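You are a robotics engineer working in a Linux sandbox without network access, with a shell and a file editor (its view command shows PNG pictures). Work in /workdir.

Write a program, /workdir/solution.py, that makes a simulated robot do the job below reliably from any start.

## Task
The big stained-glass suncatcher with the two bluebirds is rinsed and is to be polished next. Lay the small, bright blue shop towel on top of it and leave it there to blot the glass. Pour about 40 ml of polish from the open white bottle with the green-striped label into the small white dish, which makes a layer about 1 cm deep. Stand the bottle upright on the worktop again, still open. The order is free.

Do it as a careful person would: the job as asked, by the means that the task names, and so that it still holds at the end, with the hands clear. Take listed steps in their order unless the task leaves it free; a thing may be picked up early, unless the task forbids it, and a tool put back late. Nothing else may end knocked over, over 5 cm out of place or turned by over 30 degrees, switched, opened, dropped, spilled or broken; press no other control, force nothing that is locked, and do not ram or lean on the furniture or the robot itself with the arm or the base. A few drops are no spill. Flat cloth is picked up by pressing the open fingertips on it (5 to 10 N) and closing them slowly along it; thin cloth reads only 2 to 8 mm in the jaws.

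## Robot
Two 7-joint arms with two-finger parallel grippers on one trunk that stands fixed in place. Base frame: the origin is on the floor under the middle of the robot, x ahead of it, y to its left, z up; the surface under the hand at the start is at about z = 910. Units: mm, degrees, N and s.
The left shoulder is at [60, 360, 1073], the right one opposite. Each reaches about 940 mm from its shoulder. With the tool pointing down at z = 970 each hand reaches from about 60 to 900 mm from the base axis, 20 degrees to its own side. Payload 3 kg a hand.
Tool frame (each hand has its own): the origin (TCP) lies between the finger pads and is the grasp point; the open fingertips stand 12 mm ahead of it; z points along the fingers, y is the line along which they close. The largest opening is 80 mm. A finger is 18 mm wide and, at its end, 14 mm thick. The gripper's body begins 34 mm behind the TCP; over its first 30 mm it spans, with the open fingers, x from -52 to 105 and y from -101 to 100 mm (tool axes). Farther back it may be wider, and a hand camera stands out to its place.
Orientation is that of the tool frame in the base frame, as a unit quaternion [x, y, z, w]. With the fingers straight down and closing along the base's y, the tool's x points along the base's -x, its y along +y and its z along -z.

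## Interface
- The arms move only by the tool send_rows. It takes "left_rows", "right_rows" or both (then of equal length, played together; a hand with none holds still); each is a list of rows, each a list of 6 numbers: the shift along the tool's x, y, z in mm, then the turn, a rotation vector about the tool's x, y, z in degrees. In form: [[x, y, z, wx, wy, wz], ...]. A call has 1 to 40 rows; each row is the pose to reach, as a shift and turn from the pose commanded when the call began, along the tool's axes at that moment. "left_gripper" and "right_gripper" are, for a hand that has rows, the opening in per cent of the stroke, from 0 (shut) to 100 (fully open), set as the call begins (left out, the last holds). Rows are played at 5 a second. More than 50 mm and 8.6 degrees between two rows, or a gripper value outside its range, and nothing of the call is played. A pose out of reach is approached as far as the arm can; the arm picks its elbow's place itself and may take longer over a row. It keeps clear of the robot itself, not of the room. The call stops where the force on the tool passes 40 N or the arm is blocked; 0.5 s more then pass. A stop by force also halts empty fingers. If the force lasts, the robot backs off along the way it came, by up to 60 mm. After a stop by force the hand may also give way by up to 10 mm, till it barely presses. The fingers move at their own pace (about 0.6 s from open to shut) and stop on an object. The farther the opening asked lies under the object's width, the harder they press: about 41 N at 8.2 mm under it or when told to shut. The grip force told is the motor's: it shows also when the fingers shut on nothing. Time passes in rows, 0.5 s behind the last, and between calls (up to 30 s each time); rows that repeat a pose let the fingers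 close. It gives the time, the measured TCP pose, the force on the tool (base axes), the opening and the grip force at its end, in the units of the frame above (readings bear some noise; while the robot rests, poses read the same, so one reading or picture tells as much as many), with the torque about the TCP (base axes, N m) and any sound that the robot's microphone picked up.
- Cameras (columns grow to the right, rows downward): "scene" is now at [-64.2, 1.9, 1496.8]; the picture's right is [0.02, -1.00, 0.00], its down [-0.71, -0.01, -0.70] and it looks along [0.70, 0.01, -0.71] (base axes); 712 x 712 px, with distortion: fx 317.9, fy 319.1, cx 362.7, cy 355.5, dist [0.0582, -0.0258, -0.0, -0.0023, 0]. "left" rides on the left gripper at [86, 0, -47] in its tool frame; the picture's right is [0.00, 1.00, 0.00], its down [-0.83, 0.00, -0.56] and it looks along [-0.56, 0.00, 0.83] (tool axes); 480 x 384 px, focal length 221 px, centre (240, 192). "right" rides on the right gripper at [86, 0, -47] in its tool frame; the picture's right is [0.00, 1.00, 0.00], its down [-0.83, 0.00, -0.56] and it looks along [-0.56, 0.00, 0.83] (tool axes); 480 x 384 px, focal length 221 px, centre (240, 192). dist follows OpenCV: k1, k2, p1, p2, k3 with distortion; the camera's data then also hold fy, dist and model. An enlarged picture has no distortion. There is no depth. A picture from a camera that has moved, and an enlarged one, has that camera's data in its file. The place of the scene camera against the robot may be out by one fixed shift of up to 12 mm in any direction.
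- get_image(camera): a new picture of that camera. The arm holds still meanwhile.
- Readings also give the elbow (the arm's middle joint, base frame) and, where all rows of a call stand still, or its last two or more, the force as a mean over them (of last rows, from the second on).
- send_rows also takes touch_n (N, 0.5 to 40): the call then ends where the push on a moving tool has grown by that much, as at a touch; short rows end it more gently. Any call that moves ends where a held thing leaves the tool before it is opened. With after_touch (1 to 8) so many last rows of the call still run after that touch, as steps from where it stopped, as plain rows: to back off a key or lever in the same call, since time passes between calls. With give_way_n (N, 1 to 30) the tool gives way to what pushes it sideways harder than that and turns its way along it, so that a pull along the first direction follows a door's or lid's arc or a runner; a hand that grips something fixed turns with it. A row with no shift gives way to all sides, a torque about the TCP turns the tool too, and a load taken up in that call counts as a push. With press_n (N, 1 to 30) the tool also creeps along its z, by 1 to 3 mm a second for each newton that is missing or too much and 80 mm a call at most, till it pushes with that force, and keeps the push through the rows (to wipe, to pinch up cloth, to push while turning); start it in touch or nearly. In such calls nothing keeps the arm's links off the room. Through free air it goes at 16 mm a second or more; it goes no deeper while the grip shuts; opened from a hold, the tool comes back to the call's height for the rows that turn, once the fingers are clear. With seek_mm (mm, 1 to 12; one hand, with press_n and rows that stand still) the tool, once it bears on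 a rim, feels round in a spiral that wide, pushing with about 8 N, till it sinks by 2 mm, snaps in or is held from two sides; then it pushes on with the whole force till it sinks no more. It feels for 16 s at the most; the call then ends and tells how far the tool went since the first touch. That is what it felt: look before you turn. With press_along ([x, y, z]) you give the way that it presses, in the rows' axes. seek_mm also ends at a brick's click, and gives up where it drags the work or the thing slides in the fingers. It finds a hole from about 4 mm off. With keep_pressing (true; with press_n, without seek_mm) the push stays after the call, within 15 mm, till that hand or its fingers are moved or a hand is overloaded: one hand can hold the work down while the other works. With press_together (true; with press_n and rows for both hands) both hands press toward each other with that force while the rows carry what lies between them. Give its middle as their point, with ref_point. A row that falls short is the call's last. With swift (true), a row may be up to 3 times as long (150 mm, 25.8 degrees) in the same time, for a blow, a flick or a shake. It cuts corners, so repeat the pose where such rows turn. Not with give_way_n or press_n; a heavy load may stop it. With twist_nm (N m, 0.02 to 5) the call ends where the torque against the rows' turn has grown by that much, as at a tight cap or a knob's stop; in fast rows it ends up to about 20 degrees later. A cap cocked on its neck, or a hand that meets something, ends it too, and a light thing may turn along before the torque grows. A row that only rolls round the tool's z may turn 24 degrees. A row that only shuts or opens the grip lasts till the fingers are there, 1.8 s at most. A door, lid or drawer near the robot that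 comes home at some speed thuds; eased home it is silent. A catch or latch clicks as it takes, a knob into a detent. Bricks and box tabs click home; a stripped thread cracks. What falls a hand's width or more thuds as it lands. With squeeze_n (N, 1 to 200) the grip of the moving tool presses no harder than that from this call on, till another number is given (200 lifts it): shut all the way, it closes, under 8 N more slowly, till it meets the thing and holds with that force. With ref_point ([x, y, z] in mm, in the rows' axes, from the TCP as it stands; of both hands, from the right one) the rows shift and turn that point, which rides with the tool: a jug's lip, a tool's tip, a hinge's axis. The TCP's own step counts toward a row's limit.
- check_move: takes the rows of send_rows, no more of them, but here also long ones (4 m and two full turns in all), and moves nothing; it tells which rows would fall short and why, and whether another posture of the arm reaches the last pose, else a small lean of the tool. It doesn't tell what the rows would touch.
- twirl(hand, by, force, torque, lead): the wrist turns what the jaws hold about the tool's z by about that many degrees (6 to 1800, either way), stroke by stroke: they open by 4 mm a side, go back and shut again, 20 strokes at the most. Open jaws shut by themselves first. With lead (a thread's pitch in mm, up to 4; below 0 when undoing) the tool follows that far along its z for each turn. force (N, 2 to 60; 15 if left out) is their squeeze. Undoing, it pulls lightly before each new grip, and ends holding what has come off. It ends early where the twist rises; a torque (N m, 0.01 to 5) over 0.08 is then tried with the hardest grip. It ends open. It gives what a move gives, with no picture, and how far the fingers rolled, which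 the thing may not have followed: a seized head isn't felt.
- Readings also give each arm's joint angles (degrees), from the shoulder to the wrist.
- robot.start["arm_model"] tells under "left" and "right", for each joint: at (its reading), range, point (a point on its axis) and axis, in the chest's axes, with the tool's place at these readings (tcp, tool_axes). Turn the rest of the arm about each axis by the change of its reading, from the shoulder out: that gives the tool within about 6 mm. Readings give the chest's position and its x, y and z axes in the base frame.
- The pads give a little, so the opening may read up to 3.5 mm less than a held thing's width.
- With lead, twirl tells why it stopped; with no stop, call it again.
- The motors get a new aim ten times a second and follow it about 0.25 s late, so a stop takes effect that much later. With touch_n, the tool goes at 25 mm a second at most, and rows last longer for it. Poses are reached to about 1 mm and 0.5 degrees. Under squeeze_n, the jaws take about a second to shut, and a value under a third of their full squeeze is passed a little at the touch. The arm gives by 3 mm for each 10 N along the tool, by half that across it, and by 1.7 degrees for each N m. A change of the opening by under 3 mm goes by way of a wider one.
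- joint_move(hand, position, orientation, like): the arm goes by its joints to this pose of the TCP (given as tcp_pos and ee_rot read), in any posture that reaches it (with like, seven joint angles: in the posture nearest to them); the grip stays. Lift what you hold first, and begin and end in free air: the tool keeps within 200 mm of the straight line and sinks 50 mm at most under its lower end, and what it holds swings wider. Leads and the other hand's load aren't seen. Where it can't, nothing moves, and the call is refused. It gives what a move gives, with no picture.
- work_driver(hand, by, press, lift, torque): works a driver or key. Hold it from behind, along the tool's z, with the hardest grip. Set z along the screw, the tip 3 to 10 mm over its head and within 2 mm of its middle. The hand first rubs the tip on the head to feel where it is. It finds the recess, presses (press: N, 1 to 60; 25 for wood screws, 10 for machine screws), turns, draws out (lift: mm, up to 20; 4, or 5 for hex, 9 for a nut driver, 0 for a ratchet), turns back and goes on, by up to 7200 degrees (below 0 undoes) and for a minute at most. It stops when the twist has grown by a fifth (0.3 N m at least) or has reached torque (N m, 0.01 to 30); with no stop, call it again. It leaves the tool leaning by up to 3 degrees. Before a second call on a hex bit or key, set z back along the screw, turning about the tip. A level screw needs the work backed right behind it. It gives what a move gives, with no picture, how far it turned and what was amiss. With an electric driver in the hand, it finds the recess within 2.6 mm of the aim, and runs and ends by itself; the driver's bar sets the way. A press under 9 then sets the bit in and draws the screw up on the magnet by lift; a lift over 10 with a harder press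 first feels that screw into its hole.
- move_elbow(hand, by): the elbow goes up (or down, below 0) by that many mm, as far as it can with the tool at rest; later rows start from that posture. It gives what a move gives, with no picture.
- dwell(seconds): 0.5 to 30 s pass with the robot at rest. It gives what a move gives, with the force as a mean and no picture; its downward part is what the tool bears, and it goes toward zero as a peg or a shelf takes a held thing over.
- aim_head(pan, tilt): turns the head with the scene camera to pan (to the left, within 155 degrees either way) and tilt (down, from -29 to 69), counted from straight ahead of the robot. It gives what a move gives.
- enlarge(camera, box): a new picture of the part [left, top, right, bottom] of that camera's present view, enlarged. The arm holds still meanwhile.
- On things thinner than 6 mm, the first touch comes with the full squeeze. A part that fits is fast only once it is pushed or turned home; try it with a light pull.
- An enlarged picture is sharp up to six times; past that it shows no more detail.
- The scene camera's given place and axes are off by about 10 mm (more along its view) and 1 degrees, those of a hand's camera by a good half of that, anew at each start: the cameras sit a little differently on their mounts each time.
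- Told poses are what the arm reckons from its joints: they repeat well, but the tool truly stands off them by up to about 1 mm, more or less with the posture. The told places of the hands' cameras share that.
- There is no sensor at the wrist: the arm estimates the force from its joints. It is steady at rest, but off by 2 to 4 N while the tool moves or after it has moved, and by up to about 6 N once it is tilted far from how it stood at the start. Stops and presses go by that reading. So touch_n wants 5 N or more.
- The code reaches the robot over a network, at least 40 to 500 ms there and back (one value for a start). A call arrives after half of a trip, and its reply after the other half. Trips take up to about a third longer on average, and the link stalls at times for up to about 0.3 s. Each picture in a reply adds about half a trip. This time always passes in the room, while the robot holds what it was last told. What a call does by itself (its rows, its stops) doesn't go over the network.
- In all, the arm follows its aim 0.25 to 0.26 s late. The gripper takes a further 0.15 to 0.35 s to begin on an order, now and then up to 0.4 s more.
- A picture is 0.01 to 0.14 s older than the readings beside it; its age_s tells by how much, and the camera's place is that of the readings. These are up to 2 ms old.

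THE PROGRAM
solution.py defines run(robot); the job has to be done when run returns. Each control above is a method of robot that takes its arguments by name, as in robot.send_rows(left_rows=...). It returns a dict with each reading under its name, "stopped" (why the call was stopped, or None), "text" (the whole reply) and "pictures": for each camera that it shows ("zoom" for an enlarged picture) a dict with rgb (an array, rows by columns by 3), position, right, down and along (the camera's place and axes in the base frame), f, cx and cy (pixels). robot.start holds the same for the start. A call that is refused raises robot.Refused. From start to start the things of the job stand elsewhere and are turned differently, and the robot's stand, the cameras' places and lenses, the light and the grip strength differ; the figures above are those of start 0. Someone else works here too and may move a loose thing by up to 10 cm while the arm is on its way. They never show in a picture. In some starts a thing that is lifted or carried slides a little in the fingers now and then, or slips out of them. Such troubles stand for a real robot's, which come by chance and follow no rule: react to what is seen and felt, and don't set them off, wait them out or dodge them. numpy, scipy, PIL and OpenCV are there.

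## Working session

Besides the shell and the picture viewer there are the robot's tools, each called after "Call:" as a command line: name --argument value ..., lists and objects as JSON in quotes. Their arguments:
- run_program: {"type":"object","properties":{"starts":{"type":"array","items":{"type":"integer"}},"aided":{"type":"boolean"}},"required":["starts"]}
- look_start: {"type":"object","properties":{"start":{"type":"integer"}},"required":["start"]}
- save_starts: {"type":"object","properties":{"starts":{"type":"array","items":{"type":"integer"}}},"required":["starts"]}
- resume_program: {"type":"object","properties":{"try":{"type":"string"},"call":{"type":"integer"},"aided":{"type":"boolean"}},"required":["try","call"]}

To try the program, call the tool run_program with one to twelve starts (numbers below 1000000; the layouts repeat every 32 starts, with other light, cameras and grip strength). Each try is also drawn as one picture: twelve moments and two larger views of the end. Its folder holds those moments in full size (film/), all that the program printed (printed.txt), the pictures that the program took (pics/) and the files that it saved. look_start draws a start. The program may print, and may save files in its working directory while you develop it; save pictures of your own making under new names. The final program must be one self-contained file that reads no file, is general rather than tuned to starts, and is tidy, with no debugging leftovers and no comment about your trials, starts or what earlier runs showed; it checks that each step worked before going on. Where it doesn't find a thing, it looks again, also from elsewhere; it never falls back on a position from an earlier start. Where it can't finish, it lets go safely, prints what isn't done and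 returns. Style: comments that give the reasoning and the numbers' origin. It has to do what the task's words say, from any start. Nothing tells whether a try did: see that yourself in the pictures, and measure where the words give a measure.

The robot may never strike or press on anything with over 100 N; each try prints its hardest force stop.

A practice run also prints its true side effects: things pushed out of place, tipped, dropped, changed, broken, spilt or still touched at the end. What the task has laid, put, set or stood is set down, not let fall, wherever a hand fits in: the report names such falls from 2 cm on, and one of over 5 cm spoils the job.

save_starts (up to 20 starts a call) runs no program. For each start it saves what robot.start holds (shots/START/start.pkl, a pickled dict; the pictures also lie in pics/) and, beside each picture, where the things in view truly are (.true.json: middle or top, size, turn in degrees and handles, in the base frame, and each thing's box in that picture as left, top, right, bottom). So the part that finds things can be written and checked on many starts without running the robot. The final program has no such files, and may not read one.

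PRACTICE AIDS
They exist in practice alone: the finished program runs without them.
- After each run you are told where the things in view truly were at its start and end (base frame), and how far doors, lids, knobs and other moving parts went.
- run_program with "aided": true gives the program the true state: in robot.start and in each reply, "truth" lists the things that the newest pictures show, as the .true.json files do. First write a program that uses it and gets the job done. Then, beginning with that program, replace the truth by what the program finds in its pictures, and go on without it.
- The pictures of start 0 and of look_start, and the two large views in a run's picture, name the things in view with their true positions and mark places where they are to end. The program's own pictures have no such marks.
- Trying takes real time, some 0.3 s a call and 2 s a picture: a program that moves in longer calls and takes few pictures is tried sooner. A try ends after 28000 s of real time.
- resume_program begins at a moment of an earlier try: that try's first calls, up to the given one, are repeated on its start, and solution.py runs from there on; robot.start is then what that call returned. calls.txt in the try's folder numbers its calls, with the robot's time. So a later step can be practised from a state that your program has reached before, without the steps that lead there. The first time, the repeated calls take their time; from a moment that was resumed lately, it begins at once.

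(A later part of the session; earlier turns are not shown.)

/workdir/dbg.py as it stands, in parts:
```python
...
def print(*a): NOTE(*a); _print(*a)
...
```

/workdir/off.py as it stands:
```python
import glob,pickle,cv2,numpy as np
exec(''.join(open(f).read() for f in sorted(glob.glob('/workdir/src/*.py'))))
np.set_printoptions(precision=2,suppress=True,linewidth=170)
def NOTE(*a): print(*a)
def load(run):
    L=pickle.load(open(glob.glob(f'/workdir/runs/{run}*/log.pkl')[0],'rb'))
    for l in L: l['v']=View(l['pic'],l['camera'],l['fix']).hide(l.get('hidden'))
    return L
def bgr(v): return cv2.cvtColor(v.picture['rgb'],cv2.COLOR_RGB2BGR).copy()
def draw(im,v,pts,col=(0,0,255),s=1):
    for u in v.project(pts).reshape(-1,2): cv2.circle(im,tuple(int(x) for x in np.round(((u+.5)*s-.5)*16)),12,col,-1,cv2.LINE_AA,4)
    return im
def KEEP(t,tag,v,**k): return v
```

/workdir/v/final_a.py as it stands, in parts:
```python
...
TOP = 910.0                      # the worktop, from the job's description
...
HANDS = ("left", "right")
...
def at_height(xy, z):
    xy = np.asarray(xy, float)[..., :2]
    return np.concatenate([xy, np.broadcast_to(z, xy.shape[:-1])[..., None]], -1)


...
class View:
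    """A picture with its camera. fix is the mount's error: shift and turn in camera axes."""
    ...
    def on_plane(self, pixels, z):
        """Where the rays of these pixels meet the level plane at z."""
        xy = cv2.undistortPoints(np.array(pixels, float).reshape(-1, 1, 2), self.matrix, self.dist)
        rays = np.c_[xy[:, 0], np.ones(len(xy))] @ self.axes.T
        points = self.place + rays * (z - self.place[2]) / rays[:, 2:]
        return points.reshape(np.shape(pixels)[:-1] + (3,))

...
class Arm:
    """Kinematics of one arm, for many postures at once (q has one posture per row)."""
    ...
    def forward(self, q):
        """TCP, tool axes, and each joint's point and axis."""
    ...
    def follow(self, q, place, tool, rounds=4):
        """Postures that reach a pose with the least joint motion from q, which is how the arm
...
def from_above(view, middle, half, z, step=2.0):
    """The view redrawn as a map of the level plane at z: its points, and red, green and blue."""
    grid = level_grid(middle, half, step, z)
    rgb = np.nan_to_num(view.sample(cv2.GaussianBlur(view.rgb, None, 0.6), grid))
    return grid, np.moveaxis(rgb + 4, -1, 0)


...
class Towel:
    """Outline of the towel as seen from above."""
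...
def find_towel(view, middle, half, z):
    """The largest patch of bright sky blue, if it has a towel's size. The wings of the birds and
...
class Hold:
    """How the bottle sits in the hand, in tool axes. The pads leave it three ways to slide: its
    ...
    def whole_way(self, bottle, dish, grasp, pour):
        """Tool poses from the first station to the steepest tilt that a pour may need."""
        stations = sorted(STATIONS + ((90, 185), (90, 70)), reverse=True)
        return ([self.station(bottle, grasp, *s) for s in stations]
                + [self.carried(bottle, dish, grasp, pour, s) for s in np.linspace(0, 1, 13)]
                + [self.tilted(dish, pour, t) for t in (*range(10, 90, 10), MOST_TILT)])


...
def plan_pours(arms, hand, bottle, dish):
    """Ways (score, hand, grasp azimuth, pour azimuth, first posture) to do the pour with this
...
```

View /workdir/runs/029_start170/film.png

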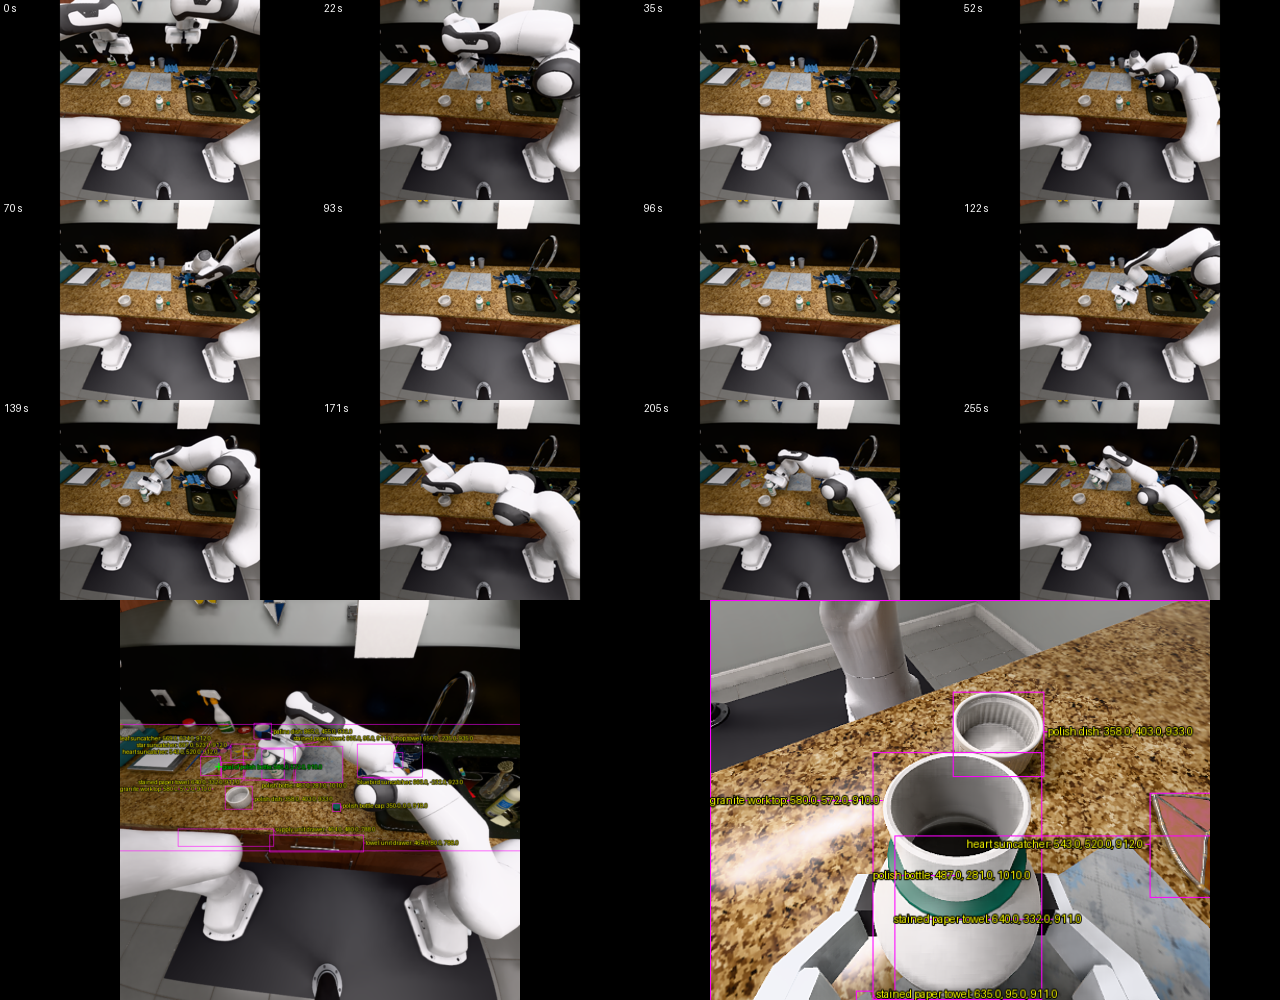

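```bash
cd /workdir && cat > t44.py <<'E'
from off import *
import json,sys
from multiprocessing import Pool
np.set_printoptions(precision=0,suppress=True,linewidth=150)
def one(s):
    st=pickle.load(open(f'shots/{s}/start.pkl','rb')); T={t['name']:t for t in json.load(open(f'shots/{s}/pics/000_scene.true.json'))['things']}
    B=at_height(T['polish bottle']['centre'],TOP);D=at_height(T['polish dish']['centre'],TOP); edge=T['granite worktop']['top'][0]-352.5
    arms={h:Arm(st,h) for h in HANDS}
    out=f'{s} B {B[:2]} D {D[:2]} edge {edge:.0f}'
    for h in HANDS:
        ps=plan_pours(arms,h,B,D)
        if not ps: out+=f' | {h} none'; continue
        p=ps[0]; arm=arms[h]; q=p[4][None]; q4=[];dw=[]
        for pl,ax in Hold().whole_way(B,D,p[2],p[3]):
            q,ok=arm.follow(q,pl[None],ax[None],8); q4.append(q[0,3]); dw.append(np.linalg.norm(arm.forward(q)[2][0,4]-arm.shoulder))
        out+=f' | {h} {p[0]:.2f} {p[2]:.0f}/{p[3]:.0f} q4min {min(q4):.0f} wrist {max(dw):.0f}'
    return out
if __name__=='__main__':
    for o in Pool(4).map(one,range(32)): print(o)
E
nproc; time python t44.py
```

```text
2
0 B [405. 330.] D [423. 234.] edge 278 | left 0.89 -135/-135 q4min 97 wrist 591 | right 0.57 48/30 q4min 88 wrist 620
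1 B [277. -32.] D [298. 283.] edge 228 | left 0.06 -120/-120 q4min 143 wrist 386 | right 0.83 165/165 q4min 54 wrist 699
2 B [296. 161.] D [292. 304.] edge 228 | left -0.01 -120/-120 q4min 141 wrist 392 | right 0.64 150/150 q4min 82 wrist 639
3 B [325. 225.] D [367. 356.] edge 228 | left 0.42 135/135 q4min 87 wrist 621 | right 0.81 135/135 q4min 52 wrist 702
4 B [339. 167.] D [462. 682.] edge 276 | left 1.20 105/105 q4min 89 wrist 616 | right none
5 B [369. 186.] D [395. 340.] edge 228 | left 0.60 -135/-135 q4min 109 wrist 543 | right 0.92 135/135 q4min 54 wrist 699
6 B [471. 107.] D [348. 244.] edge 276 | left 0.44 105/105 q4min 29 wrist 719 | right 1.14 114/150 q4min 80 wrist 644
7 B [338. 108.] D [331. 337.] edge 278 | left 0.19 -135/-135 q4min 123 wrist 483 | right 0.82 150/150 q4min 62 wrist 685
8 B [324.  -9.] D [321. 181.] edge 278 | left 0.48 -150/-150 q4min 110 wrist 541 | right 1.20 165/165 q4min 74 wrist 659
9 B [493. 253.] D [467. 368.] edge 278 | left 1.03 120/120 q4min 64 wrist 682 | right none
10 B [303.  65.] D [339. 350.] edge 228 | left 0.24 120/120 q4min 50 wrist 705 | right 0.86 150/150 q4min 54 wrist 699
11 B [455. 115.] D [389. 241.] edge 278 | left 0.68 105/105 q4min 49 wrist 706 | right 1.09 117/135 q4min 91 wrist 611
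12 B [360.  59.] D [460. 319.] edge 278 | left 0.96 102/120 q4min 53 wrist 701 | right 0.69 135/135 q4min 45 wrist 710
13 B [477.  48.] D [408. 424.] edge 278 | left 0.71 -120/-120 q4min 106 wrist 556 | right none
14 B [376.  -9.] D [313. 344.] edge 278 | left 0.08 -105/-105 q4min 143 wrist 386 | right 0.60 168/150 q4min 66 wrist 678
15 B [349. 141.] D [357. 321.] edge 276 | left 0.37 -135/-135 q4min 119 wrist 500 | right 0.97 150/150 q4min 58 wrist 692
16 B [427. 262.] D [304. 299.] edge 228 | left 0.07 -105/-105 q4min 128 wrist 461 | right 0.73 132/150 q4min 77 wrist 652
17 B [418. 289.] D [441. 499.] edge 276 | left 1.02 135/135 q4min 79 wrist 648 | right none
18 B [501. 219.] D [477. 369.] edge 278 | left 1.06 102/120 q4min 78 wrist 650 | right none
19 B [444.  75.] D [414. 422.] edge 228 | left 0.75 -120/-120 q4min 105 wrist 560 | right none
20 B [265.  -6.] D [385. 327.] edge 228 | left 0.54 -135/-135 q4min 112 wrist 529 | right 0.95 135/135 q4min 63 wrist 684
21 B [486. -10.] D [461. 360.] edge 276 | left 0.99 -120/-120 q4min 103 wrist 568 | right none
22 B [452. 149.] D [370. 356.] edge 276 | left 0.44 -135/-135 q4min 98 wrist 586 | right 0.82 135/135 q4min 51 wrist 703
23 B [438. 182.] D [335. 371.] edge 278 | left 0.21 -120/-120 q4min 116 wrist 513 | right 0.71 135/135 q4min 51 wrist 704
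24 B [498. 129.] D [414. 428.] edge 278 | left 0.75 -120/-120 q4min 104 wrist 563 | right none
25 B [449. 214.] D [318. 302.] edge 228 | left 0.15 90/90 q4min 102 wrist 572 | right 0.82 132/150 q4min 76 wrist 655
26 B [272. 307.] D [379. 297.] edge 228 | left 0.53 120/120 q4min 113 wrist 528 | right 0.73 114/150 q4min 59 wrist 691
27 B [321. 130.] D [324. 513.] edge 228 | left 0.41 165/165 q4min 68 wrist 674 | right none
28 B [298.  82.] D [427. 380.] edge 228 | left 0.80 -135/-135 q4min 97 wrist 589 | right none
29 B [407. 154.] D [355.  38.] edge 276 | left 1.10 -132/-150 q4min 107 wrist 552 | right 1.03 132/150 q4min 97 wrist 589
30 B [295. 179.] D [303. 416.] edge 228 | left 0.06 105/105 q4min 101 wrist 576 | right none
31 B [437.  26.] D [351. 465.] edge 228 | left 0.43 -120/-120 q4min 111 wrist 538 | right none
real	0m46.543s
user	1m15.591s
sys	0m2.098s
```

```bash
cd /workdir && cat runs/029_start177/printed.txt; cat tab.py | head -40; sed -n 15,75p runs/029_start177/calls.txt | tr '\n' ';'; echo; cd runs/029_start177/pics; for f in 0[2-9]*_right.json; do echo -n "$f "; python -c "
import json,sys; d=json.load(open('$f')); print(d['position'],d['along'])"; done
```

```text
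While laying the towel on the suncatcher: the right hand did not reach its pose.
Done: pouring the polish and standing the bottle up again
Done: laying the towel on the suncatcher
The dish holds about 36 ml.
import json,glob,pickle,sys
for s in range(32):
    T={}
    for c in ('scene','left','right'):
        try: d=json.load(open(f'shots/{s}/pics/000_{c}.true.json'))
        except: continue
        for t in d['things']: T.setdefault(t['name'],t)
    g=lambda n,k='centre': T.get(n,{}).get(k)
    print(s,'tow',g('shop towel'),g('shop towel','top_z'),'sun',g('bluebird suncatcher'),g('bluebird suncatcher','yaw'),'bot',g('polish bottle'),g('polish bottle','size'),'dish',g('polish dish'),g('polish dish','size'),'cap',g('polish bottle cap'),'top',g('granite worktop','top'),g('granite worktop','yaw'))
15 30.9 s send_rows;16 31.9 s send_rows;17 36.3 s send_rows;18 36.6 s get_image;19 37.1 s get_image;20 38.4 s send_rows;21 42.5 s joint_move;22 46.0 s send_rows;23 46.3 s get_image;24 48.7 s send_rows;25 49.0 s get_image;26 50.5 s send_rows;27 50.8 s get_image;28 52.3 s send_rows;29 52.6 s get_image;30 54.6 s send_rows;31 56.3 s send_rows;32 60.2 s send_rows;33 65.8 s joint_move;34 66.9 s send_rows;35 70.1 s send_rows;36 70.4 s get_image;37 70.9 s get_image;38 72.1 s send_rows;39 76.0 s joint_move;40 79.3 s send_rows;41 79.6 s get_image;42 81.6 s send_rows;43 81.9 s get_image;44 83.7 s send_rows;45 86.5 s send_rows;46 89.7 s send_rows;47 91.7 s send_rows;48 93.7 s send_rows;49 95.3 s send_rows;50 98.3 s send_rows;51 98.6 s get_image;52 100.9 s send_rows;53 102.9 s send_rows;54 104.5 s send_rows;55 106.3 s send_rows;56 108.1 s send_rows;57 110.3 s send_rows;58 112.7 s send_rows;59 114.9 s send_rows;60 116.8 s send_rows;61 118.6 s send_rows;62 123.6 s joint_move;63 124.7 s send_rows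;64 127.9 s send_rows;65 128.2 s get_image;66 128.7 s get_image;67 129.2 s get_image;68 131.6 s enlarge;69 132.2 s get_image;70 134.7 s enlarge;71 137.2 s get_image;72 137.7 s enlarge;73 141.4 s send_rows;74 141.7 s get_image;75 145.6 s send_rows;
029_right.json [842.8, 36.5, 1200.7] [0.066, -0.0065, -0.9978]
032_right.json [884.6, 18.0, 1118.8] [0.0636, 0.0023, -0.998]
034_right.json [918.4, 17.9, 1119.8] [0.0635, 0.0022, -0.998]
036_right.json [882.4, 16.1, 1121.3] [0.0717, 0.0022, -0.9974]
052_right.json [841.3, 37.1, 1199.7] [0.0666, -0.006, -0.9978]
055_right.json [885.4, 16.1, 1120.0] [0.0606, 0.0018, -0.9982]
065_right.json [704.3, -50.9, 1164.0] [0.0654, 0.0043, -0.9979]
```

View /workdir/runs/029_start177/film.png

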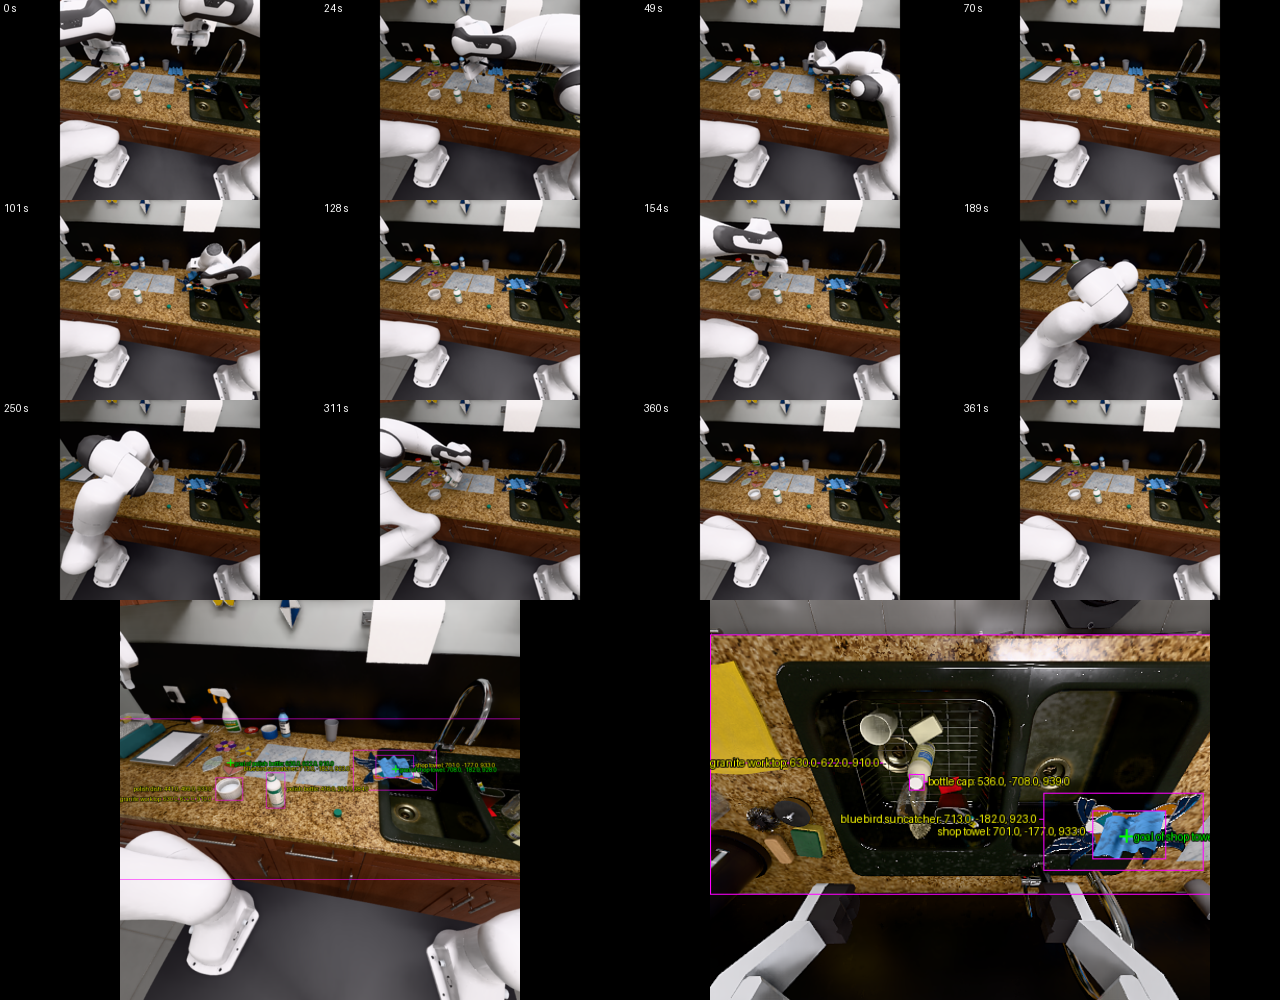

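```bash
cd /workdir && cat > t45.py <<'E'
from off import *
import json
from PIL import Image
def pic(p):
    d=json.load(open(p+'.json')); d['rgb']=np.array(Image.open(p+'.png').convert('RGB')); return d
ims=[]
for n in ('029','032','034','036','052','055'):
    v=View(pic(f'runs/029_start177/pics/{n}_right'),'right')
    t=find_towel(v,np.array([900,36,TOP]),300,TOP+12)
    im=bgr(v); draw(im,v,t.points[::7]); 
    y=t.middle[1]-20; x=np.percentile(t.points[np.abs(t.points[:,1]-y)<15,0],1)+20
    print(n,t.middle,t.area,x); ims+= [np.vstack([bgr(v),im])]
cv2.imwrite('v/m177.png',np.hstack(ims[:4]))
E
python t45.py
```

```text
029 [909.93  42.06 922.  ] 19580.0 864.0
032 [913.42  43.59 922.  ] 17928.0 906.0
034 [916.69  41.54 922.  ] 15924.0 864.0
036 [913.67  43.64 922.  ] 17924.0 904.0
052 [909.42  42.43 922.  ] 19720.0 864.0
055 [913.8   43.49 922.  ] 17736.0 906.0
```

View /workdir/v/m177.png

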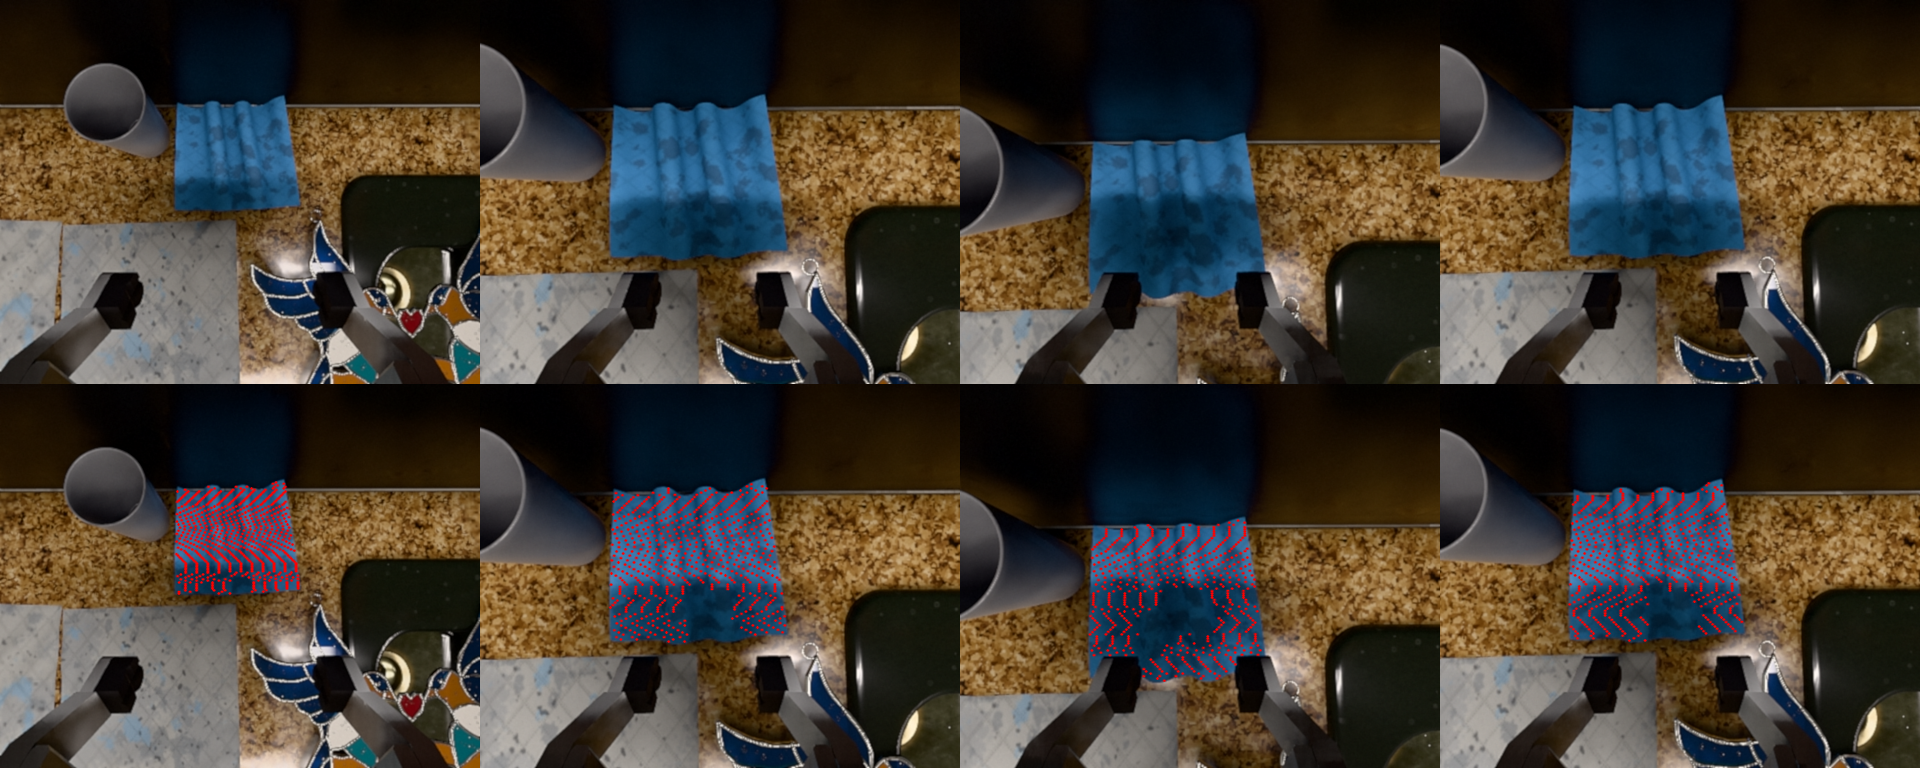

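```bash
cd /workdir && cat > t46.py <<'E'
from off import *
import os
rows=[]
def front(t):
    y=t.middle[1]-20; return np.percentile(t.points[np.abs(t.points[:,1]-y)<15,0],1)+20
def find2(view, middle, half, z):
    grid, (r, g, b) = from_above(view, middle, half, z)
    blue = (b > 1.6 * r) & (b > 1.1 * g) & (g > 0.42 * b) & (g > 1.25 * r)
    if blue.sum() < 500: return None
    mask = (blue & (b > 0.5 * np.percentile(b[blue], 90))).astype(np.uint8)
    mask = cv2.morphologyEx(mask, cv2.MORPH_CLOSE, np.ones((3, 3), np.uint8))
    mask = cv2.morphologyEx(mask, cv2.MORPH_OPEN, np.ones((7, 7), np.uint8))
    cs,_=cv2.findContours(mask,cv2.RETR_EXTERNAL,cv2.CHAIN_APPROX_SIMPLE)
    c=max(cs,key=cv2.contourArea)
    inside=cv2.fillConvexPoly(np.zeros_like(mask),cv2.convexHull(c),1)>0
    return Towel(grid[inside&(blue|(mask>0))],2.0)
ims=[]
for d in sorted(glob.glob('runs/02[3-8]_*')):
    if not os.path.exists(d+'/log.pkl'): continue
    L=[l for l in load(d[5:]) if l['tag']=='towel']
    s=d[5:]
    for l in L:
        m=l['v'].on_plane(np.array([240,192.]),TOP)
        a=find_towel(l['v'],m,300,TOP+12); b=find2(l['v'],m,300,TOP+12)
        if a is None: s+=' | None'; continue
        s+=f' | {a.area:.0f}/{b.area:.0f} {front(a):.0f}/{front(b):.0f}'
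    print(s)
    if L: ims.append(cv2.resize(bgr(L[min(1,len(L)-1)]['v']),(320,256)))
while len(ims)%6: ims.append(0*ims[0])
cv2.imwrite('v/tw.png',np.vstack([np.hstack(ims[k:k+6]) for k in range(0,len(ims),6)]))
E
python t46.py
```

```text
023_start27 | 21276/21664 814/815 | 19788/21468 814/814
023_start31 | 20956/21256 815/815 | 19412/21268 814/814
023_start45 | 20416/21612 866/864 | 19224/21536 864/864
024_start51 | 20984/21448 814/814 | 18852/21440 814/814
024_start53 | 20184/21452 866/866 | 19192/21280 865/865
024_start56 | 20868/21748 865/865 | 19224/21048 865/865
024_start60 | 20960/21368 812/812 | 19580/21112 813/813
024_start61 | 20528/21444 866/864 | 19644/21280 864/864
024_start77 | 20324/21612 864/864 | 18820/21644 864/864
025_start100 | 20436/21328 866/864 | 18824/21500 865/865 | 20488/21636 865/863 | 19564/21644 864/864 | 21680/22504 864/862 | 21088/22604 864/864 | 21836/22616 865/863 | 21148/22716 864/864
025_start101 | 20860/21280 816/816 | 18528/20944 816/816
025_start102 | 19996/21420 865/865 | 19124/21092 865/865
025_start105 | 20260/21652 865/863 | 18988/21524 864/864
025_start107 | 19836/21128 866/864 | 18640/21044 866/866
025_start111 | 20072/21480 866/864 | 18808/21072 865/865
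025_start113 | 20156/21616 864/862 | 19180/21200 863/863
025_start114 | 20248/21548 867/865 | 18396/21124 866/866
025_start116 | 21076/21284 813/813 | 20640/21296 814/814
025_start118 | 20288/22000 865/863 | 18720/21720 863/863
025_start96 | 20480/21768 865/863 | 19040/21876 863/863
025_start98 | 21052/21528 814/814 | 18840/21332 814/814
027_start132 | 15672/15692 862/862 | 18612/21716 865/865
027_start135 | 20780/21328 863/863 | 20156/21464 864/864
027_start144 | 9216/9224 810/810 | 18692/21272 814/814 | 21248/21772 565/562 | 19928/20664 567/559 | 18788/20688 618/616 | 17884/19040 645/643 | 14100/15640 666/664
027_start152 | 8764/8788 860/860 | 20180/20888 865/865
028_start132 | 15280/15308 861/861 | 18504/21660 865/865
028_start144 | 8872/8876 809/809 | 18780/21228 814/814
028_start61 | 19720/19756 863/863 | 18792/21404 864/864
028_start77 | 21028/21772 862/862 | 18308/21596 884/864
```

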